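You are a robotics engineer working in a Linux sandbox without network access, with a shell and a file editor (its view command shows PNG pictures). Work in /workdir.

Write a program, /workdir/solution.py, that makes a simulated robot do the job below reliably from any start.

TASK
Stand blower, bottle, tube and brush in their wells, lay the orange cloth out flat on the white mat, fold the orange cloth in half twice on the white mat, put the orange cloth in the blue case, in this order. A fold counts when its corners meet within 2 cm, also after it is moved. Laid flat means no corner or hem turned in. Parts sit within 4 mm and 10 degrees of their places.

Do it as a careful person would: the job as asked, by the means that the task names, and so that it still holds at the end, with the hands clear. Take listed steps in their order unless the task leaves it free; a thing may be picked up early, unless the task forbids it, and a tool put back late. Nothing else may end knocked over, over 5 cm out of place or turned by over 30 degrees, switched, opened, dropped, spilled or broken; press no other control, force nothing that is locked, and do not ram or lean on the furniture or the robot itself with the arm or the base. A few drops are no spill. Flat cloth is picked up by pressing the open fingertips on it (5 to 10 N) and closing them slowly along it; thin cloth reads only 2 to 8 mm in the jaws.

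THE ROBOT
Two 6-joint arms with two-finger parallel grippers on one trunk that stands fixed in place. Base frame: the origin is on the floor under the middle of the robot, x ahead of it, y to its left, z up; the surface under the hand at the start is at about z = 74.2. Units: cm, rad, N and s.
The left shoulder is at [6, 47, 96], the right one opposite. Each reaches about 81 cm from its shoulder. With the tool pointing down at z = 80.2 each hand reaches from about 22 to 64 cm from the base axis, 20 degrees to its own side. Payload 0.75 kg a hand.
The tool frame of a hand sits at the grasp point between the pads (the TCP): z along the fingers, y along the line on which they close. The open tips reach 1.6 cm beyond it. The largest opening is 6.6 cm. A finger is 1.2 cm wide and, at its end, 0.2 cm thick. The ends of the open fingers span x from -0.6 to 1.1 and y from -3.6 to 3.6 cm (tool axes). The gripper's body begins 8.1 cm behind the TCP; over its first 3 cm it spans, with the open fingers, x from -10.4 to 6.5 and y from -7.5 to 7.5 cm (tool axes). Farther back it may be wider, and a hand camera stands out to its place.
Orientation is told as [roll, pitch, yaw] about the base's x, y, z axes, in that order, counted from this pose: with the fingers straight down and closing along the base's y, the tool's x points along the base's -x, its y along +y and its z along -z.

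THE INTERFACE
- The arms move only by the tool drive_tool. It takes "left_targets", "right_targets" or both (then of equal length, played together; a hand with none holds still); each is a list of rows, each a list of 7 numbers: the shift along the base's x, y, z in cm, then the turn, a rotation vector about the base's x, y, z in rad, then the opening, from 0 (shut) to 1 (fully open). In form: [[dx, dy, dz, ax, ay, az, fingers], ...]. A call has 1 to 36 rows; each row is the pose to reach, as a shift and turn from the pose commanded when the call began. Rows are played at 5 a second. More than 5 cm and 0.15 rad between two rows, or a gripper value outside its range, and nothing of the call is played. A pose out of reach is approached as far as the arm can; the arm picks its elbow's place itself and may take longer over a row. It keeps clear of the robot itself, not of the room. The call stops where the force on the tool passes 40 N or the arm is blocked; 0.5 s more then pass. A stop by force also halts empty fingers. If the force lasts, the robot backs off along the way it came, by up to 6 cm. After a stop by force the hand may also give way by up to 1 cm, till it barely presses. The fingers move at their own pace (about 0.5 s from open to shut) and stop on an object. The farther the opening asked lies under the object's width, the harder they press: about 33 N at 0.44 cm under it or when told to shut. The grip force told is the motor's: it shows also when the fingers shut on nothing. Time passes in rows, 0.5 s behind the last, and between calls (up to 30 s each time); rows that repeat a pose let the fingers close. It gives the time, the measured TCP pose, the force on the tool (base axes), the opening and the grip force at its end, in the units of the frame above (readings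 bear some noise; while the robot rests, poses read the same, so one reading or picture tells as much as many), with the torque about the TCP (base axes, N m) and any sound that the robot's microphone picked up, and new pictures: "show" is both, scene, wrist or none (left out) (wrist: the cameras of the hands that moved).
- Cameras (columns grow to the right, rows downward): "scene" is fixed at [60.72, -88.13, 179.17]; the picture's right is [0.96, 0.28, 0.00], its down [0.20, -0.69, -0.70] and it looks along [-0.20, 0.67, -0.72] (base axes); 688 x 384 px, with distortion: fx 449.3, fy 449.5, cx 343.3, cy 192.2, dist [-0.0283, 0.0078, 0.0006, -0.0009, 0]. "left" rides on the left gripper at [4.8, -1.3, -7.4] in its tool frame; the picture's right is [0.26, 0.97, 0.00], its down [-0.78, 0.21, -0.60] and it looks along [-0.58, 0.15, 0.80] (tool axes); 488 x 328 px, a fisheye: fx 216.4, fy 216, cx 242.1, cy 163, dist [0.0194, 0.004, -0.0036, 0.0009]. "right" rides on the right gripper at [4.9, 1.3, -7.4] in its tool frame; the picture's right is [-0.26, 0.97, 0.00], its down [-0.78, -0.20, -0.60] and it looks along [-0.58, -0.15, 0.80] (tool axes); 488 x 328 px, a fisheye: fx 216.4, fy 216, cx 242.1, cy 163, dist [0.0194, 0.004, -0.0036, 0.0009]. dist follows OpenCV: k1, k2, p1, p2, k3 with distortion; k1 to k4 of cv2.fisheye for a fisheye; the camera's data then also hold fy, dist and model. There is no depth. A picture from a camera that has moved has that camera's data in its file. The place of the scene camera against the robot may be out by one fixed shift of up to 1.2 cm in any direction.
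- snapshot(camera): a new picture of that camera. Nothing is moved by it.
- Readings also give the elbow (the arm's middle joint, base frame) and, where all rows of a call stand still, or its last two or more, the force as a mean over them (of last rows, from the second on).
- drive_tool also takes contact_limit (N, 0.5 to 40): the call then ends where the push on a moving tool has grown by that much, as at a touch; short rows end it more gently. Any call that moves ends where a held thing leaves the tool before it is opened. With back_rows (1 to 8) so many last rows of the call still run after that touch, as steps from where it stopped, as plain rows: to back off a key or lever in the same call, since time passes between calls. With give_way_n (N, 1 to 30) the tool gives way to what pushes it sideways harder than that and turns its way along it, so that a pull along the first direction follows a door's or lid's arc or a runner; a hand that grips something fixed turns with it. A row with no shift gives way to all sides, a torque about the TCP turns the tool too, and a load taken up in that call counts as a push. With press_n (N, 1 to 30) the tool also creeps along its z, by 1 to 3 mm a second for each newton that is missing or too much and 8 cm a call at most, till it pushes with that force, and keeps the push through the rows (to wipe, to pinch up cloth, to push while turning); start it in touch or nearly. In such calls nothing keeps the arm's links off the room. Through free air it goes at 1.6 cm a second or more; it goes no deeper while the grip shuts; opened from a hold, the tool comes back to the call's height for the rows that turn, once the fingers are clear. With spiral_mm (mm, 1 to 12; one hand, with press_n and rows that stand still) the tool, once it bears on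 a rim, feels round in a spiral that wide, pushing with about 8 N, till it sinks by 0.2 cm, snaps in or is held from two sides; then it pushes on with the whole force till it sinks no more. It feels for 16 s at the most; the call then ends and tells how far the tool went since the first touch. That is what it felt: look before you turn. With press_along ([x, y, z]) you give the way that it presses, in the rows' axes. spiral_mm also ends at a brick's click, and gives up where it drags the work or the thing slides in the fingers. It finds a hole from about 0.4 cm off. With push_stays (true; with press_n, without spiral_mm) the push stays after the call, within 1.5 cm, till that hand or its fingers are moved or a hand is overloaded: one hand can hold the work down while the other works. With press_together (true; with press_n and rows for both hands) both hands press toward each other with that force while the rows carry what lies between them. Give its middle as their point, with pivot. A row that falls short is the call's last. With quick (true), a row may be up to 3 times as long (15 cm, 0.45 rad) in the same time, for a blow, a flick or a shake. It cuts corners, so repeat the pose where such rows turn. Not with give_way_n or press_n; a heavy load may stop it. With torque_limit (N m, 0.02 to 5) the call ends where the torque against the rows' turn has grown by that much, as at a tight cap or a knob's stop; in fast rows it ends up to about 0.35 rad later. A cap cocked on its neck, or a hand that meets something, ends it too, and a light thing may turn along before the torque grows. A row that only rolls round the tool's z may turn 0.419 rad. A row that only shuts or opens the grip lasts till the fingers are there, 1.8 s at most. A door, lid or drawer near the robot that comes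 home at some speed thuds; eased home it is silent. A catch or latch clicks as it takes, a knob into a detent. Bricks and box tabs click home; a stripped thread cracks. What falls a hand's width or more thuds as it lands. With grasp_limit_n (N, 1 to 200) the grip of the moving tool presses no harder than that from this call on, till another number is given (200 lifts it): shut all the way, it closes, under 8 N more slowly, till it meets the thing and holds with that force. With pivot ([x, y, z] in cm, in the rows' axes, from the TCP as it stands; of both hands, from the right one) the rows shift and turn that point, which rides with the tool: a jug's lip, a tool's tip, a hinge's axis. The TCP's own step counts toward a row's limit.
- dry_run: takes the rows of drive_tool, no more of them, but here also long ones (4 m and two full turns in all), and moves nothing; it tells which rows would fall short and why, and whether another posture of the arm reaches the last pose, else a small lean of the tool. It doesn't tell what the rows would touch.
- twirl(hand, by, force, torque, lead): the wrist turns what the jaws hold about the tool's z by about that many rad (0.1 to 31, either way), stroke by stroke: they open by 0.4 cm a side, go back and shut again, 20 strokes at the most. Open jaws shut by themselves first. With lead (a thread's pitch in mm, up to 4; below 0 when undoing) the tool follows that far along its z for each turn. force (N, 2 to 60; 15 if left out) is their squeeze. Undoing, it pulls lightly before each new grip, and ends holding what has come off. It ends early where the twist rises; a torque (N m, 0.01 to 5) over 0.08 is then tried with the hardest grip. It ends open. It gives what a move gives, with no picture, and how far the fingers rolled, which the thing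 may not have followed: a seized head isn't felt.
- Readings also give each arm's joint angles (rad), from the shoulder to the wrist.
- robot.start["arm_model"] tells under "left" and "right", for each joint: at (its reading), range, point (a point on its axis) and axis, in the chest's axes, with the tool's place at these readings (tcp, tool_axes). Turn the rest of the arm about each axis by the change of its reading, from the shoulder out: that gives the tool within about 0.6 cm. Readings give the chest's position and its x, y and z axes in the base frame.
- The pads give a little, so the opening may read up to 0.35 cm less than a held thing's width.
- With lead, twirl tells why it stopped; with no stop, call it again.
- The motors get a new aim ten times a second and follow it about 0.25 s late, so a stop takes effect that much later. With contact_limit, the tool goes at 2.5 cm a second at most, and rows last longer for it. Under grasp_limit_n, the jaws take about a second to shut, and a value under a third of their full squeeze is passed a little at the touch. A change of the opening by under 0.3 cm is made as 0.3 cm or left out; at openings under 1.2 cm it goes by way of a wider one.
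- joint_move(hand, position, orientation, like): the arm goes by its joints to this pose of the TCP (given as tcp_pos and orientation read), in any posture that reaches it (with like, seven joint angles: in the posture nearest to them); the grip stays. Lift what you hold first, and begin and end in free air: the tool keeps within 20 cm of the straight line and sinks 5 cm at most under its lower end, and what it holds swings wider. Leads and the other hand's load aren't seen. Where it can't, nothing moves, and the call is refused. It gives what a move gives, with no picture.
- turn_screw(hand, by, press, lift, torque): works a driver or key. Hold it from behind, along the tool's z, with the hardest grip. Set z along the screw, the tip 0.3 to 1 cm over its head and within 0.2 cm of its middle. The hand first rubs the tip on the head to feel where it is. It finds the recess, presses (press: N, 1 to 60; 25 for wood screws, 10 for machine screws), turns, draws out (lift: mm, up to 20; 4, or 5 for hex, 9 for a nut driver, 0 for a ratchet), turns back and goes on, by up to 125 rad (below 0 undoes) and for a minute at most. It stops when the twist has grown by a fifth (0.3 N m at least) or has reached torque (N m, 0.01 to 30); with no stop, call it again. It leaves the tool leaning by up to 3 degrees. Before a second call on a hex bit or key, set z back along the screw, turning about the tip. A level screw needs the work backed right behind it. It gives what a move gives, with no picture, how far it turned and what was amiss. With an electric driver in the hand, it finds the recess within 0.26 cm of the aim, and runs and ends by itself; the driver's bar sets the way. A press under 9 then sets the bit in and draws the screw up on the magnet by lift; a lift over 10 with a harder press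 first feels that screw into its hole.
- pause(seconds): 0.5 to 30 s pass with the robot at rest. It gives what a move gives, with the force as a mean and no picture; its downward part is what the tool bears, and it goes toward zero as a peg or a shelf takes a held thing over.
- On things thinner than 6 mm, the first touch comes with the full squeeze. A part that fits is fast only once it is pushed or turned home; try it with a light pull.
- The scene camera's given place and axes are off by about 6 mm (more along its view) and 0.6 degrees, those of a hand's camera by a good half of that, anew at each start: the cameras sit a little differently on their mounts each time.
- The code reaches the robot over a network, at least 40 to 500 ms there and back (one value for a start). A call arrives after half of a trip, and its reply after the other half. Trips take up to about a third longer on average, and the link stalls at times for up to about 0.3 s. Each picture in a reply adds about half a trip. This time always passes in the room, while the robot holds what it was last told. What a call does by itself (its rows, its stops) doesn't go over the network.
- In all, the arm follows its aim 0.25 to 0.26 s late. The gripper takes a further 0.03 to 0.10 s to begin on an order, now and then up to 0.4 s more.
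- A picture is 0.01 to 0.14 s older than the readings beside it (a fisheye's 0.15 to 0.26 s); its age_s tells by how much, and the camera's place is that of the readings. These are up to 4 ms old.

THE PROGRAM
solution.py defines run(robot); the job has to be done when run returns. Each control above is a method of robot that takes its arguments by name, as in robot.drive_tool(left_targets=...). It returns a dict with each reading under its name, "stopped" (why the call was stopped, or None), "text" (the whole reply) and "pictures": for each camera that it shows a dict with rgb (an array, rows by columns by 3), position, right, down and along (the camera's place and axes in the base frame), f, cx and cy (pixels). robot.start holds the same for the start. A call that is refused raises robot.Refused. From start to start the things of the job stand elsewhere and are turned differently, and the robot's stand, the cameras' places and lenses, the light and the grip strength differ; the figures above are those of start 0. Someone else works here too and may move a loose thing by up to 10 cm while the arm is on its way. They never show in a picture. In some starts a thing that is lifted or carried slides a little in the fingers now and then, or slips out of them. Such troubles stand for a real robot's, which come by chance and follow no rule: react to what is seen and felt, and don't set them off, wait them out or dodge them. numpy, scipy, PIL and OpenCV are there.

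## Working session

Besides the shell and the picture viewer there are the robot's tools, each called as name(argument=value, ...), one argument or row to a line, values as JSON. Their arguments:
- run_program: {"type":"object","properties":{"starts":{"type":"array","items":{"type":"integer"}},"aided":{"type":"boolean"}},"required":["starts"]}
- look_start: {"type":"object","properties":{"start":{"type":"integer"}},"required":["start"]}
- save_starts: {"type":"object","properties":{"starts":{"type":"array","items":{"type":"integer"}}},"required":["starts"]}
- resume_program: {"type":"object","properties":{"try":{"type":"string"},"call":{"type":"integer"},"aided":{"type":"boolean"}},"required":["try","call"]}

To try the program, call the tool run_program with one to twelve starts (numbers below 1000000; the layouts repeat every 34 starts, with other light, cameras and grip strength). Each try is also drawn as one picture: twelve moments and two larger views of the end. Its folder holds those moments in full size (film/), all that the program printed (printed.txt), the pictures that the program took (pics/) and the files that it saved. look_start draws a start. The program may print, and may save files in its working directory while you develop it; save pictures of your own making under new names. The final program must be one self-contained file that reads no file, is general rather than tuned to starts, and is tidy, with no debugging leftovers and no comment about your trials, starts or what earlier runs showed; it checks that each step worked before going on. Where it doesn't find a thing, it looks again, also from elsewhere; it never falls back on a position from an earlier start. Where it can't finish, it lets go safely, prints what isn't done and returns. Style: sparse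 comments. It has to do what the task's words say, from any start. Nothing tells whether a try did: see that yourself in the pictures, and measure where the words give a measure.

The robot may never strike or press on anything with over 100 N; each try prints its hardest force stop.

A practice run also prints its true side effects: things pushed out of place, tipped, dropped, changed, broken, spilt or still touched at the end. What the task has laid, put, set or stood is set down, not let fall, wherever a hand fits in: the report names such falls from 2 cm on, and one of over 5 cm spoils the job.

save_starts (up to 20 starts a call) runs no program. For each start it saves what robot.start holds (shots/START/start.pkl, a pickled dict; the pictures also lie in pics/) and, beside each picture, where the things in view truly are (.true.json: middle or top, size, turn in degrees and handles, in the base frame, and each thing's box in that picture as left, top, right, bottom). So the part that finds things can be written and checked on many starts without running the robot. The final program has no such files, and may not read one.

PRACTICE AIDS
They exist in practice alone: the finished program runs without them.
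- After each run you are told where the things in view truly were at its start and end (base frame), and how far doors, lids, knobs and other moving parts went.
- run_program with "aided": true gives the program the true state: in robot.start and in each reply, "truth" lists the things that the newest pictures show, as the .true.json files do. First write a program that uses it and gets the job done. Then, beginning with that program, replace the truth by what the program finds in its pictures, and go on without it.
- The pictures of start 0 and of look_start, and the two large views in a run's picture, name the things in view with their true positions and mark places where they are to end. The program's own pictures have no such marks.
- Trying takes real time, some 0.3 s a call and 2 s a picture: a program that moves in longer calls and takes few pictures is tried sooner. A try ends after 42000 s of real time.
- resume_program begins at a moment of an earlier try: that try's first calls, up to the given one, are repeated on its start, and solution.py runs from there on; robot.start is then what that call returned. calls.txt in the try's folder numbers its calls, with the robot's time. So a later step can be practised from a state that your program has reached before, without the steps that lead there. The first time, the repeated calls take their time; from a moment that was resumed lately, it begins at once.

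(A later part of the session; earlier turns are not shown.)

```bash
cd /workdir && cat src/f_cloth.py
```

```text
# ---------------------------------------------------------------- handling cloth

FOREARM = 30.3
HAND_BALLS = np.array([(-8, 0, -11, 2.5), (-4, 0, -11, 2.5), (4.5, 0, -9, 2.5), (0, 5, -10.5, 2.5), (0, -5, -10.5, 2.5),
                       (0, 0, -12, 3.5), (0, 0, -18, 4), (0, 0, -4.5, 2.5), (0, 0, -1, 1.5)])


def arms_gap(poses):
    """How near the two hands come to each other, or to the other's forearm."""
    balls = []
    for arm, (p, R) in poses.items():
        wrist = p + R @ TIP - HAND_LENGTH * R[:, 2]
        out = wrist - arm.shoulder
        elbow = wrist - out / 2 + np.sqrt(max(FOREARM**2 - out @ out / 4, 0)) * unit(np.cross(out, np.cross(UP, out)))
        balls.append(np.r_[np.c_[p + HAND_BALLS[:, :3] @ R.T, HAND_BALLS[:, 3]], np.linspace([*wrist, 4.5], [*elbow, 4.5], 9)])
    a, b = balls
    return np.min(norm(a[:, None, :3] - b[:, :3]) - a[:, 3:] - b[:, 3])


class Grip:
    """Where the open fingertips come down on the cloth, the bearing on which they close, and how they shift meanwhile."""

    def __init__(self, point, closing, width, drift=np.zeros(3), lean=np.zeros(3), slope=0.0):
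        self.point, self.closing, self.width = at_height(point, MAT_Z), closing, width
        self.drift, self.lean, self.slope = drift, lean, slope
        self.pose = None


class ClothHands(ItemHands):
    """Looks at the cloth, pinches it and lets go of it."""

    def __init__(self, robot):
        super().__init__(robot)
        self.cloth_at = self.outline = None
        self.misses = 0
        self.wary = True

    def cloth_views(self, centre, height, dip):
        """Pictures from two sides, by both hands where both get there."""
        poses = {arm: self.viewpoint(arm, centre, height, -arm.side * np.pi / 2 - bearing(centre - arm.shoulder), 0.7, dip)
                 for arm in self.arms if abs(centre[1]) < 22}
        if poses and None not in poses.values() and arms_gap(poses) > 2:
            self.move({arm: [(at_height(arm.pose[0], max(arm.pose[0][2], 86)), arm.pose[1]), pose] for arm, pose in poses.items()},
                      dict.fromkeys(poses, 1.0), step=3.5, rest=2)
            return [self.look(arm) for arm in self.arms]
        arm = min(self.arms, key=lambda arm: norm(centre - arm.shoulder))
        return [view for swing in (0.6, -0.6) if (view := self.look_at(arm, centre, height - 5, swing + dip - 0.37))]

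    def see_cloth(self, height=37.0):
        places = [self.cloth_at] + [self.mat.point(x, y) for x, y in ((-8, 35), (0, 0), (12, 35), (-5, -30))]
        for centre in [place for place in places if place is not None]:
            try:
                outline = Outline(self.cloth_views(centre, height, 0.37), centre)
                if norm((outline.centre - centre)[:2]) > 9:
                    outline = Outline(self.cloth_views(outline.centre, height, 0.37), outline.centre)
                if not outline.whole:
                    outline = Outline(outline.views + self.cloth_views(outline.centre, height, 0.62), outline.centre)
            except Lost:
                continue
            self.cloth_at, self.outline = outline.centre, outline
            note(self, outline)  #D
            return outline
        raise Trouble("the cloth is nowhere to be seen")

    def can_take(self, arm, grip):
        pose = grip.pose = (arm.level_hand if grip.width else arm.hand)(grip.point, grip.closing, grip.lean)
        return (bool(pose) and self.room(pose) > 1 and hand_gap(pose, grip.width, self.obstacles()) > 0.5
                and arm.reaches(pose, (pose[0] + 5 * UP, pose[1])))

    def bear_down(self, rows, press=4, **options):
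        """Plays rows of (shift, opening) while the fingertips press on the table."""
        targets = {arm.name + "_targets": [[*map(float, shift), 0.0, 0.0, 0.0, float(grip)] for shift, grip in steps]
                   for arm, steps in rows.items()}
        for arm, steps in rows.items():
            arm.grip = steps[-1][1]
        return self.call("drive_tool", **targets, press_n=press, press_along=[0, 0, -1], **options)["stopped"]

    def land(self, arms, press=4):
        for _ in range(5):
            before = {arm: arm.tip[2] for arm in arms}
            self.bear_down({arm: [(np.zeros(3), arm.grip)] * 4 for arm in arms}, press)
            if all(before[arm] - arm.tip[2] < 0.04 or arm.force[2] > press + 1.5 for arm in arms):
                break

    def hover(self, grips):
        """Brings the hands over their grips and sees whether the cloth is still there."""
        if len(grips) == 1:
            self.take_turn(*grips)
        goals = {arm: (grip.pose[0] + 10 * UP, grip.pose[1]) for arm, grip in grips.items()}
        ways = [arm.sweep(arm.pose, goal, np.linspace(0.1, 0.9, 9)) for arm, goal in goals.items()]
        if len(grips) == 2 and min(arms_gap(dict(zip(goals, poses))) for poses in zip(*ways)) < 1.5:
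            self.park(*grips)
            self.move({arm: [(arm.shoulder + (aside := rot(0.4 * arm.side * UP)) @ (p - arm.shoulder) + 5 * UP, aside @ R)]
                       for arm, (p, R) in goals.items()}, step=3)
        self.move({arm: [goal] for arm, goal in goals.items()}, dict.fromkeys(grips, 1.0), step=3)
        self.wary = not (self.wary and any(self.outline.moved_in(self.look(arm)) for arm in grips))
        if not self.wary:
            raise Lost("the cloth is not where it was")

    def touch_down(self, grips, press):
        """Presses the fingertips, both bearing alike, on the cloth."""
        tips = {arm: grip.point + abs(grip.slope) * grip.width / 2 * UP for arm, grip in grips.items()}
        axes = {arm: rot(grip.slope * heading(grip.closing - np.pi / 2)) @ grip.pose[1] for arm, grip in grips.items()}

        def above(height):
            return {arm: [(tips[arm] + height * UP - axes[arm] @ TIP, axes[arm])] for arm in grips}

        for _ in range(3):
            self.move(above(2.5), {arm: grip.width / FULL_OPEN for arm, grip in grips.items()}, step=2)
            self.move(above(0.5), step=1.2)
            self.land(grips, press)
            miss = {arm: at_height(arm.tip - grip.point, 0.0) for arm, grip in grips.items()}
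            log("  down", *[np.r_[miss[a][:2], slope(a), a.tip[2], a.force[2]] for a in grips])  #D
            tilt = {arm: (arm.slope - grip.slope) * (grip.width > 0) for arm, grip in grips.items()}
            if all(abs(tilt[arm]) < 0.014 + 0.15 * abs(grip.slope) and norm(miss[arm]) < (0.4 if grip.width else 1.0) for arm, grip in grips.items()):
                return
            for arm in grips:
                tips[arm] = tips[arm] - 0.8 * miss[arm]
                axes[arm] = rot(0.8 * tilt[arm] * np.cross(UP, axes[arm][:, 1])) @ axes[arm]

    def pinch(self, grips, press=4, squeeze=15, thickness=0.07):
        self.touch_down(grips, press)
        shares = np.r_[np.linspace(0, 1, 7)[1:], 1, 1]
        for _ in range(4):
            gaps = {arm: arm.opening * (arm.opening > 1.2) for arm in grips}
            stopped = self.bear_down({arm: [(s * gaps[arm] / grip.width * grip.drift, (1 - s) * gaps[arm] / FULL_OPEN) for s in shares]
                                      for arm, grip in grips.items()}, press, grasp_limit_n=squeeze)
            log("  closing", stopped, [(a.opening, self.reading[a.name + "_grasp_force"]) for a in grips])  #D
            if not stopped:
                break
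        self.call("pause", seconds=1.0)
        rel(self, "  pinched")  #D
        if any(arm.opening < thickness for arm in grips):
            self.misses += 1
            self.unpinch(grips)
            raise Lost("the cloth did not come between the fingers")

    def unpinch(self, grips):
        """Opens the fingers on the table, so that they draw the pinched place smooth again."""
        self.land(grips, 3)
        shares = np.r_[np.linspace(0, 1, 7)[1:], 1]
        rows = {}
        for arm, grip in grips.items():
            back = -rot(UP * (arm.closing - grip.closing)) @ grip.drift
            rows[arm] = [(s * back, s * grip.width / FULL_OPEN) for s in shares]
        self.bear_down(rows, 3, grasp_limit_n=200)
        self.lift_off(grips)

    def lift_off(self, arms):
        self.move({arm: [(arm.pose[0] + 6 * UP, arm.pose[1])] for arm in arms}, step=1.5)

    def release(self, sweeps, leans=None):
        """Opens a little and smooths the pinched place down along each hand's sweep."""
        self.fingers(dict.fromkeys(sweeps, 0.3), grasp_limit_n=200)
        self.trace({arm: [(arm.tip + sweep + rise * UP, arm.closing) for rise in (0, 7)] for arm, sweep in sweeps.items()},
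                   step=1.0, leans=leans)

    def draw(self, routes, **options):
        """Moves hands that hold cloth."""
        stopped = self.trace(routes, **options)
        if stopped or any(arm.opening < 0.04 for arm in routes):
            log("  draw", stopped, [a.opening for a in routes])  #D
            raise Lost("the cloth has slipped")

    def drop_safely(self):
        """Lays down on the mat whatever cloth is still in a hand."""
        holding = [arm for arm in self.arms if arm.grip == 0 and arm.opening > 0.04]
        empty = [arm for arm in self.arms if arm not in holding]
        if empty:
            self.park(*empty)
            self.fingers(dict.fromkeys(empty, 1.0), grasp_limit_n=200)
        if holding:
            middle = np.mean([arm.tip for arm in holding], 0)
            high = max(middle[2], MAT_Z + 14)
            for x, y in ((-8, 2), (-2, 8), (0, 14)):
                place = self.mat.point(x, y * sum(arm.side for arm in holding), 1.5)
                stations = at_height(middle, high), at_height(place, high), place
                with contextlib.suppress(OutOfReach):
                    self.trace({arm: [(arm.tip + station - middle, arm.closing) for station in stations] for arm in holding})
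                    break
            else:
                self.move({arm: [(at_height(arm.pose[0], high), arm.pose[1])]
                           + [arm.radial_hand(self.mat.point(-5, 12 * arm.side, z)) for z in (14, 1.5)] for arm in holding})
            self.fingers(dict.fromkeys(holding, 0.6), grasp_limit_n=200)
            self.lift_off(holding)
            self.cloth_at = self.mat.point(-4, 0)


# ---------------------------------------------------------------- spreading the cloth

# a swing that throws the hanging cloth out behind the hands: how far they are short of their goal, and how high
SWING = (19, 31.5), (31, 31.5), (20, 25), (15, 15), (11, 11), (6, 7)
RAISING = (8, 0), (20, 0.3), (28, 0.65), (33, 1)


class Hang:
    """Where both hands are while the cloth hangs between them, to be laid down away from the robot (way 1) or towards it (-1)."""

    def __init__(self, mat, grips, turns, way):
        self.mat, self.grips, self.turns, self.way = mat, grips, turns, way
        left, right = (grip.point + grip.drift for grip in grips.values())
        self.first, self.half = (left + right) / 2, norm(left - right) / 2 - 0.5
        self.skew, self.aside = wrap(bearing(left - right) - np.pi / 2 - mat.yaw), 0.0

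    def at(self, x, z, share=1.0):
        """Each hand's point and closing, this share of the way from the grips to a hem held at x across the mat."""
        centre = at_height(self.first + share * (self.mat.point(x, self.aside) - self.first), MAT_Z + z)
        across = heading(self.mat.yaw + np.pi / 2 + (1 - share) * self.skew)
        places = {}
        for arm, grip in self.grips.items():
            inset = 1.3 + (grip.width - 0.6) * np.cos(grip.closing + self.turns[arm] - self.mat.yaw) ** 2
            places[arm] = (centre + arm.side * self.half * across - share * self.way * inset * self.mat.R[:, 0],
                           grip.closing + share * self.turns[arm])
        return places

    def poses(self, *place):
        return {arm: arm.hand(*hold) for arm, hold in self.at(*place).items()}

    def keep_off(self, balls, end):
        """Shifts the lay to the left till the right hand stays clear of these balls."""
        arm = [*self.grips][1]
        for self.aside in np.arange(0, 8, 0.5):
            holds = [(self.at(end - back * self.way, z)[arm], out) for back, z, out in ((11, 9, 0), (6, 6, 0), (0, 0, 3))]
            if all(hand_gap(arm.hand(point - out * self.mat.R[:, 1], closing), 4.0, balls) > 0 for (point, closing), out in holds):
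                return

    def gap(self):
        return min(arms_gap({arm: grip.pose for arm, grip in self.grips.items()}), arms_gap(self.poses(-16, 0)) - 4,
                   *[arms_gap(self.poses(0, z, share)) for z, share in RAISING])


class Spreader(ClothHands):
    """Hangs the cloth by its likeliest corners and lays it down, again and again, till it lies flat."""

    stale = 0  # how often a nearly flat cloth has been laid again without being turned

    def corner_grips(self, arm, outline, vertex, toward):
        """Ways to pinch a vertex. Cloth rises in a fold when the fingers close along a hem; on the bias it only shrinks."""
        width = 3.6 + 0.7 * (self.misses % 3)
        grips = []
        for way in sorted(vertex.ways, key=lambda way: -way @ toward, reverse=self.misses % 2 == 1):
            inward = np.cross(UP, way) * np.sign(cross(vertex.outward, way))
            point = vertex.point + (width / 2 + 0.7 + 1.3 / np.tan(np.clip(vertex.angle, 0.7, 1.8))) * way + 1.3 * inward
            grips += [Grip(point, bearing(way) + flip, width, width / 2 * way) for flip in (0, np.pi)]
        for skew in np.arange(1, 13) * np.pi / 6 + np.pi / 3:
            grips.append(Grip(vertex.point - 3.4 * vertex.outward, bearing(vertex.outward) + skew, 5.2))
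        for rank, grip in enumerate(grips):
            grip.rank = min(rank // 2, 3)
            if outline.depth(grip.point)[0] > 0.6 and self.case.gap(grip.point) > 4 and self.can_take(arm, grip):
                yield grip

    @staticmethod
    def twist(arm, point, closing):
        return wrap(closing - np.pi / 2 - bearing(point - arm.shoulder))

    def turns_freely(self, arm, grip, stations):
        """Whether the wrist can follow to these (point, turn)."""
        start = self.twist(arm, grip.point, grip.closing) + bearing(grip.point - arm.shoulder)
        return all(abs(start + turn - bearing(point - arm.shoulder)) < 2.65 for point, turn in [(grip.point, 0)] + stations)

    def drape(self, outline, vertex):
        """The left hand hangs the cloth by one corner and draws it out across the mat; gives whether it could."""
        arm = self.left
        end = next((p for y in np.arange(-11, 10) if norm(((p := self.mat.point(-6, y)) - arm.shoulder)[:2]) < 66), self.mat.point(-6, 10))
        start = self.mat.point(-6, min(self.mat.local(end)[1] + 55, 47))
        turn = wrap(self.mat.yaw - np.pi / 2 - bearing(vertex.outward))
        for grip, turn in itertools.product(self.corner_grips(arm, outline, vertex, -vertex.outward), (turn, turn - 2 * np.pi * np.sign(turn))):
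            early = turn - np.clip(turn, -1, 1)
            if self.turns_freely(arm, grip, [(start, early), (end, turn)]):
                break
        else:
            return False
        log("drape", outline.vertices.index(vertex), grip.rank, self.mat.local(grip.point), grip.closing, turn)  #D
        self.hover({arm: grip})
        self.pinch({arm: grip})
        early, late, way = grip.closing + early, grip.closing + turn, unit(end - start)
        self.draw({arm: [(grip.point + 12 * UP, grip.closing), (start + 42 * UP, early)]}, step=2.5)
        self.cloth_at = end - 17 * way
        self.draw({arm: [(start + 4 * way + 36 * UP, early), (start + 22 * way + 25 * UP, late),
                         (end - 7 * way + 4 * UP, late), (end + 0.6 * UP, late)]})
        self.unpinch({arm: grip})
        return True

    def lay_plan(self, outline, a, b):
        """How the left hand takes vertex a and the right hand b, or None."""
        line = b.point - a.point
        turn = wrap(self.mat.yaw - np.pi / 2 - bearing(line))
        if abs(turn) > 1.9:
            return None
        way = -np.sign(cross(line, outline.centre - a.point))
        options, turns = [], {}
        for arm, vertex in zip(self.arms, (a, b)):
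            turns[arm] = turn + np.clip(wrap(self.mat.yaw + np.arctan2(arm.side, way) - bearing(vertex.outward) - turn), -1.2, 1.2)
            stations = [(self.mat.point(x, 11 * arm.side), turns[arm]) for x in (-20, 15)]
            options.append([grip for grip in self.corner_grips(arm, outline, vertex, arm.side * line) if self.turns_freely(arm, grip, stations)][:4])
        hangs = [Hang(self.mat, dict(zip(self.arms, grips)), turns, way) for grips in itertools.product(*options)]
        return min([hang for hang in hangs if hang.gap() > 1.5], default=None,
                   key=lambda hang: sum(grip.rank for grip in hang.grips.values()) - 0.1 * min(hang.gap(), 8))

    def lay(self, hang, taut):
        """Swings the cloth out and lays it down. The hands come down inwards, which keeps the held corners from turning
        under, and then open on the mat while they draw the hem straight."""
        def along(*places, **options):
            self.draw({arm: [hang.at(*place)[arm] for place in places] for arm in self.arms}, **options)

        grips, way, across = hang.grips, hang.way, self.mat.R[:, 1]
        self.hover(grips)
        self.pinch(grips)
        self.cloth_at = self.mat.centre
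        along(*[(0, z, share) for z, share in RAISING])
        while hang.half < 17 and not taut:
            hang.half += 0.6
            along((0, 33), step=0.5)
            reached, pull = (self.left.tip - self.right.tip) @ across / 2, (self.right.force - self.left.force) @ across / 2
            log("   pull", hang.half, reached, pull)  #D
            if pull > 9 or (pull > 3 and reached < hang.half - 0.25):
                hang.half = reached - 0.5
                break
        near, far = max(STAND_X + 4.5 - self.mat.centre[0], -28), min(66.5 - self.mat.centre[0], FAR_WALL - 9)
        end = min(15, far - 1) if way > 0 else -16
        hang.keep_off(self.obstacles(), end)
        along((end - 7 * way, 31.5), rest=4)
        swing = [hang.poses(np.clip(end - back * way, near, far), z) for back, z in SWING]
        self.follow({arm: [poses[arm] for poses in swing] for arm in grips}, rest=0, quick=True)
        along((end - 2 * way, 4), (end, 2.8))
        hang.half -= 2
        along((end, 0.6), step=0.8)
        self.land(grips, 2)
        self.bear_down({arm: [(5 * share * arm.side * across, min(1, 1.5 * share) * grip.width / FULL_OPEN)
                              for share in np.r_[np.linspace(0.1, 1, 10), 1]] for arm, grip in grips.items()}, 2, grasp_limit_n=200)
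        self.lift_off(grips)

    def haul(self, outline):
        """Lifts the cloth by any place that a hand can take and brings it to the mat."""
        inside = outline.grid.xy[::14, ::14][outline.mask[::14, ::14]]
        places = sorted(at_height(inside, MAT_Z), key=lambda place: norm(place - outline.centre))
        for place, arm, swing in itertools.product(places, self.arms, (0, 0.7, -0.7, 1.4, -1.4)):
            grip = Grip(place, bearing(place - arm.shoulder) + np.pi / 2 + swing, 5.0)
            if outline.depth(place)[0] > 2 and self.can_take(arm, grip) and hand_gap(grip.pose, grip.width, self.case.spheres()) > 0.5:
                log("haul", arm.name, place)  #D
                self.hover({arm: grip})
                self.pinch({arm: grip}, press=7)
                self.draw({arm: [(place + 32 * UP, grip.closing)]})
                return self.drop_safely()
        raise Trouble("the cloth is out of reach")

    def stroke_starts(self, arm, corner, outward, inward):
        """Where the shut fingers can come down to stroke along a hem and off its corner."""
        for inset, lean, roll in itertools.product((0.9, 2.0, 3.5), (0, 0.3, -0.3), (0, np.pi)):
            start, end = (Grip(corner + inset * inward - back * outward, bearing(outward) + roll, 0.0, lean=-lean * outward)
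                          for back in (5.5, -2.0))
            if self.can_take(arm, start) and self.can_take(arm, end):
                yield start

    def smooth(self, outline):
        """Along each hem that lies short, one hand pins it while the other strokes the creases out, and then the other way round."""
        corners = outline.quad()
        for first, second in ((1, 2), (0, 3), (1, 0), (3, 2)):
            ends = dict(zip((self.right, self.left), corners[[first, second]]))
            lack, middle = SIDE - norm(corners[first] - corners[second]), corners[[first, second]].mean(0)
            if lack < 0.9:
                continue
            ways = {arm: unit(end - middle) for arm, end in ends.items()}
            starts = [self.stroke_starts(arm, end, ways[arm], unit(corners.mean(0) - middle)) for arm, end in ends.items()]
            grips = next((dict(zip(ends, pair)) for pair in itertools.product(*starts)
                          if arms_gap({arm: grip.pose for arm, grip in zip(ends, pair)}) > 2), None)
            log("  stroke", first, second, lack, bool(grips))  #D
            for pin, arm in itertools.permutations(grips or ()):
                self.wary = False
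                self.hover(grips)
                self.touch_down(grips, 2)
                self.bear_down({pin: [(np.zeros(3), 0.0)] * 4}, 14, push_stays=True)
                self.bear_down({arm: [(run * ways[arm], 0.0) for run in np.linspace(0.7, 7.5, 11)]}, 2)
                rel(self, "   stroked")  #D
                self.lift_off(grips)

    def pair_score(self, outline, a, b):
        """How much is to be gained by holding two vertices, and whether they are seen to be the ends of a straight hem."""
        line = b.point - a.point
        apart = norm(line)
        in_line = min(max(way @ line for way in a.ways), -min(way @ line for way in b.ways)) > 0.96 * apart
        hem = in_line and abs(apart - SIDE) < 2
        depths = cross(unit(line), outline.grid.xy[outline.mask] - a.point[:2])
        beyond = np.mean(depths > 0)
        score = (a.score + 0.15) * (b.score + 0.15) * np.exp(-abs(apart - SIDE) / 15 - min(beyond, 1 - beyond) / 0.25)
        if hem:
            # the swing opens what is turned in at the far end, but not along the sides
            filled = np.sum(np.abs(depths) < 24) * outline.grid.step**2 / (24 * SIDE)
            score *= 3 + 6 * min(filled, 1) ** 10
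        if apart > SIDE + 2 and outline.area > 380:
            score *= 0.25
        if abs(line @ self.mat.R[:, 1]) > 0.7 * apart:
            score *= 0.3**self.stale
        return score * (1 if beyond > 0.5 else 2), hem

    def spread_once(self, outline):
        couples = [(a, b) for a, b in itertools.permutations(outline.vertices, 2) if norm(a.point - b.point) > 15 and outline.area > 260]
        for (score, hem), a, b in sorted([(self.pair_score(outline, a, b), a, b) for a, b in couples], key=lambda option: -option[0][0]):
            hang = self.lay_plan(outline, a, b)
            if hang:
                log("lay", outline.vertices.index(a), outline.vertices.index(b), score, hem, [g.rank for g in hang.grips.values()], hang.skew, hang.way, self.stale)  #D
                if self.stale == 3:
                    hang.way = -hang.way
                self.lay(hang, hem)
                self.stale = (self.stale + 1) % 4 if outline.area > 650 and abs(hang.skew) < 0.8 else 0
                return
        vertices = outline.vertices if self.case.gap(outline.centre) > 0 else []
        for vertex in sorted(vertices, key=lambda v: -(v.score + 0.2) * norm(v.point - outline.centre) ** 2):
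            if self.drape(outline, vertex):
                return
        self.haul(outline)
```

```bash
cd /workdir && cat src/g_fold.py src/h_job.py src/z_run.py
```

```text
# ---------------------------------------------------------------- folding the cloth and putting it away

# places within easy reach of both hands, for the middle of the half and the closed corner of the quarter
HALF_AT, QUARTER_AT = np.array([39.0, 5.0]), np.array([48.0, 5.0])
SLANT = 0.6  # the quarter is laid down turned by this much, which suits the reach of both


class Folder(Spreader):
    """A fold is made by hanging the cloth from its middle line and laying it down, which lines the halves up by itself."""

    def middle_grips(self, hems, fold):
        """The left hand's grips on the middle line of the half, one for a ridge and one at the first fold; or None."""
        inward = unit(fold - hems)
        ridge, end = (Grip(point, bearing(inward) + np.pi / 2, width) for point, width in ((hems + 5.5 * inward, 6.5), (fold - 2.2 * inward, 5.0)))
        away = attitude(bearing(inward), -0.3)
        ridge.pose = ridge.point - away @ TIP, away
        return (ridge, end) if self.left.reaches(ridge.pose) and self.can_take(self.left, end) else None

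    def first_fold(self, outline):
        near_right, far_right, far_left, near_left = outline.quad()
        middles = (near_left + far_left) / 2, (near_right + far_right) / 2
        across, way = unit(middles[0] - middles[1]), self.mat.R[:, 0]
        grips = {arm: Grip(middle - 2 * arm.side * across, bearing(across) - arm.side * np.pi / 2, 4.0) for arm, middle in zip(self.arms, middles)}
        if not all(self.can_take(arm, grip) for arm, grip in grips.items()):
            raise OutOfReach("the cloth's sides are out of reach")
        self.hover(grips)
        self.pinch(grips)
        self.cloth_at = self.mat.point(*np.clip(self.mat.local(HALF_AT), (-11.5, -1.5), (4, 3.8)))
        first, end = (self.left.tip + self.right.tip) / 2, self.cloth_at + 6 * way
        offsets = {arm: 0.98 * at_height(arm.tip - first, 0.0) for arm in grips}
        turn = wrap(bearing(way) + np.pi / 2 - bearing(across))

        def along(*places, **options):
            self.draw({arm: [(at_height(point, MAT_Z + z) + rot(UP * share * turn) @ offsets[arm], grip.closing + share * turn)
                             for point, z, share in places] for arm, grip in grips.items()}, step=1.5, **options)

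        along((first, 17, 0), (end - 20 * way, 17, 1), rest=4)
        rel(self, "  hang")  #D
        along(*[(end - back * way, z, 1) for back, z in ((18.4, 14), (14, 11), (4, 4), (0, 1.1))])
        rel(self, "  down")  #D
        self.release(dict.fromkeys(grips, 4 * way))

    def take_by_flanks(self, point, inward):
        """The right hand leans in over the hems and shuts on the ridge; where its top wedges between the jaws, it shuts again aslant."""
        arm, closing, leans = self.right, bearing(inward) + np.pi / 2, {self.right: 0.7 * inward}
        self.go(arm, *[arm.hand(point - back * inward + z * UP, closing, leans[arm]) for back, z in ((6, 12), (3.5, 4))], grip=4.6 / FULL_OPEN)
        self.trace({arm: [(point - 1.5 * inward + 1.5 * UP, closing)]}, step=1.0, leans=leans)
        for aside in (0, 0.7, -0.7):
            self.trace({arm: [(point + aside * heading(closing) + 0.8 * UP, closing)]}, step=0.8, leans=leans)
            self.fingers({arm: 0.0}, rows=5, grasp_limit_n=200)
            self.call("pause", seconds=0.5)
            log(" shut", arm.opening, arm.tip - point); relu(self, " shut", inward); wide(self, "shut", arm)  #D
            if arm.opening < 0.55:
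                break
            self.fingers({arm: 0.3})
        if not 0.2 < arm.opening < 0.55:
            self.fingers({arm: 0.6})
            self.lift_off(self.arms)
            raise Lost("the ridge did not come between the fingers")

    def iron(self, start, back):
        """The left hand strokes the layers out from beside the right one, and stays on them."""
        arm, grip = self.left, Grip(start, bearing(back), 0.0)
        p, R = grip.pose = arm.hand(grip.point, grip.closing, -0.45 * back)
        self.go(arm, (p + 7 * UP + 5 * back, R), grip=0.0)
        self.touch_down({arm: grip}, 2)
        self.bear_down({arm: [(run * back, 0.0) for run in np.linspace(0.7, 7.5, 11)]}, 2, push_stays=True)

    def second_fold(self, outline):
        """The left hand pushes both layers up into a ridge and holds it for the right one, then takes its other end."""
        left, right = self.arms
        near_right, far_right, far_left, near_left = outline.quad()
        hems, fold = (near_left + near_right) / 2, (far_left + far_right) / 2
        if not (grips := self.middle_grips(hems, fold)):
            raise OutOfReach("the cloth's middle is out of reach")
        ridge, end = grips
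        inward, back = unit(fold - hems), heading(ridge.closing)
        self.hover({left: ridge})
        self.touch_down({left: ridge}, 9)
        relu(self, " half", inward)  #D
        self.bear_down({left: [(np.zeros(3), width / FULL_OPEN) for width in (5.7, 5.0, 4.2, 3.5, 2.7, 2.7)]}, 9, grasp_limit_n=200)
        relu(self, " ridge", inward)  #D
        self.take_by_flanks(hems + 2.2 * inward + (left.tip - ridge.point) @ back * back, inward)
        self.lift_off([left])
        self.go(left, (end.pose[0] + 7 * UP, end.pose[1]))
        self.pinch({left: end}, press=7, squeeze=200)
        first, span = at_height(left.tip, MAT_Z), at_height(right.tip - left.tip + 0.3 * inward, 0.0)
        turn = rot(UP * (self.mat.yaw + SLANT - bearing(inward)))
        self.draw({left: [(first + 16 * UP, ridge.closing)], right: [(first + span + 16 * UP, ridge.closing)]}, step=1.5, leans={right: 0.7 * inward})
        self.lay_quarter(turn @ span, turn @ inward, turn @ back)

    def lay_quarter(self, span, inward, back):
        left, right = self.arms
        end = self.mat.point(*np.clip(self.mat.local(QUARTER_AT), (-1, -4), (9, 4)))
        self.cloth_at = end + span / 2 + 6 * back

        def leans(roll):
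            return {left: roll * back, right: 0.7 * inward + roll * back}

        def along(roll, *places, **options):
            self.draw({arm: [(point + way * back + z * UP, bearing(back)) for way, z in places] for arm, point in zip(self.arms, (end, end + span))},
                      step=1.5, leans=leans(roll), **options)

        along(0, (22, 17), rest=4)
        relu(self, " hang", inward); snap(self, "hang", right)  #D
        along(0, (20.5, 14), (16, 11))
        along(0.4, (6, 4.2), (0, 1.2))
        relu(self, " down", inward); wide(self, "down", right)  #D
        self.release({left: -4.5 * back}, leans(0.4))
        self.iron(right.tip + 4 * back - 0.6 * inward, back)
        relu(self, " ironed", inward); wide(self, "ironed", right)  #D
        self.release({right: -4.5 * back}, leans(0.4))
        self.lift_off([left])
        relu(self, " free", inward)  #D

    def in_case(self, outline):
        return np.abs(self.case.local(outline.points)[:, :2]).max() < Case.HALF

    def stow(self, outline):
        """The inner finger holds the layers down while the outer one rolls the fold up; the cloth is then drawn in over the wall."""
        arm, back = self.right, self.case.R[:, 1]
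        near_right, far_right, far_left, near_left = outline.quad(self.mat.yaw + SLANT)
        inward = unit(near_left + far_left - near_right - far_right)
        grip = Grip((near_right + far_right) / 2 + 1.6 * inward, bearing(inward), 5.8, 2.9 * inward, slope=0.03)
        if not self.can_take(arm, grip):
            raise OutOfReach("the folded cloth is out of reach")
        self.hover({arm: grip})
        self.pinch({arm: grip}, press=5, squeeze=200, thickness=0.25)
        rel(self, "  pinch"); snap(self, "stow", arm)  #D

        def past_wall(*places):
            return {arm: [(self.case.point(0, Case.HALF - way, Case.FLOOR + z), bearing(back)) for way, z in places]}

        self.draw({arm: [(arm.tip + inward + 7.5 * UP, grip.closing)]}, step=1.2)
        rough = Case.guess(self.scene(), self.mat)
        log("  case off", rough and rough.place - self.case.place)  #D
        if rough and norm(rough.centre - self.case.centre) > 2:
            self.place_case(rough)
        self.cloth_at = self.case.point(0, 0, Case.FLOOR)
        self.draw(past_wall((-5, 7.5)), step=1.2); rel(self, "  dragged")  #D
        self.draw(past_wall((0, 8.5), (5, 8), (11, 5.5)), step=1.2)
        rel(self, "  over")  #D
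        self.draw(past_wall((15, 2)), step=1.2, leans={arm: 0.5 * back})
        self.release({arm: 2.5 * (UP - back)}, {arm: 0.5 * back})


# ---------------------------------------------------------------- the job

ROUNDS = 45


class Job(Folder):
    def __init__(self, robot):
        super().__init__(robot)
        self.cloth_state = "not laid flat, folded or in the case"

    def pack_items(self):
        self.locate_case()
        for item in self.items:
            self.pack(item)
            log("PACKED", item.name, self.reading["t"])  #D
        self.heap = self.heap[:0]

    def next_step(self, outline, folds, last):
        """What to do with the cloth as it is seen now, and with how many sound folds that leaves it."""
        if folds and outline.is_folded(folds):
            return (self.second_fold, 2) if folds == 1 else (self.stow, 2)
        square = outline.area > 760 and outline.sides().min() > 25 and abs(wrap(outline.yaw() - self.mat.yaw)) < 0.4
        if square and np.abs(self.mat.local(outline.points)).max() < MAT_HALF + 0.3:
            if last != self.smooth and outline.sides().min() < SIDE - 0.9:
                return self.smooth, 0
            if outline.is_folded(0):
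                return self.first_fold, 1
        return self.spread_once, 0

    def pack_cloth(self):
        """Where a step has gone wrong it is tried again, or the cloth is spread anew."""
        folds, last, stuck = 0, None, False
        for _ in range(ROUNDS):
            if folds == 2:
                self.park(self.left)
                self.locate_case()
            outline = self.see_cloth(37 - 5 * folds)
            log("   shape", folds, outline.sides(), *outline.dents(), "CALL", self.ncalls); rel(self, "   true")  #D
            if folds == 2 and self.in_case(outline) and outline.is_folded(2):
                self.cloth_state = None
                return
            step, after = (self.spread_once, 0) if stuck else self.next_step(outline, folds, last)
            log("STEP", step.__name__)  #D
            folds, stuck = min(folds, after), False
            self.cloth_state = ("not laid flat, folded or in the case", "not folded twice or in the case", "not in the case")[folds]
            try:
                step(outline)
                folds, last = after, step
            except (Lost, OutOfReach) as trouble:
                log("LOST", repr(trouble), traceback.format_exc()[-300:] if isinstance(trouble, OutOfReach) else "")  #D
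                stuck = isinstance(trouble, OutOfReach)
                self.drop_safely()
        raise Trouble("the cloth does not come right")

    def let_go_of_all(self):
        if self.held:
            self.rid_hand()
        self.drop_safely()
        self.park(*self.arms)

    def undone(self):
        missing = [f"the {item.name} is not in its well" for item in self.items if item not in self.packed]
        return missing + [f"the cloth is {self.cloth_state}"] * bool(self.cloth_state)


def run(robot):
    job = Job(robot)
    try:
        job.calibrate()
        job.pack_items()
        job.pack_cloth()
        job.park(*job.arms)
    except Trouble as trouble:
        print(f"Stopped: {trouble}. Not done: {'; '.join(job.undone()) or 'nothing'}.")
        try:
            job.let_go_of_all()
        except Trouble as further:
            print(f"The hands could not be cleared: {further}.")
```

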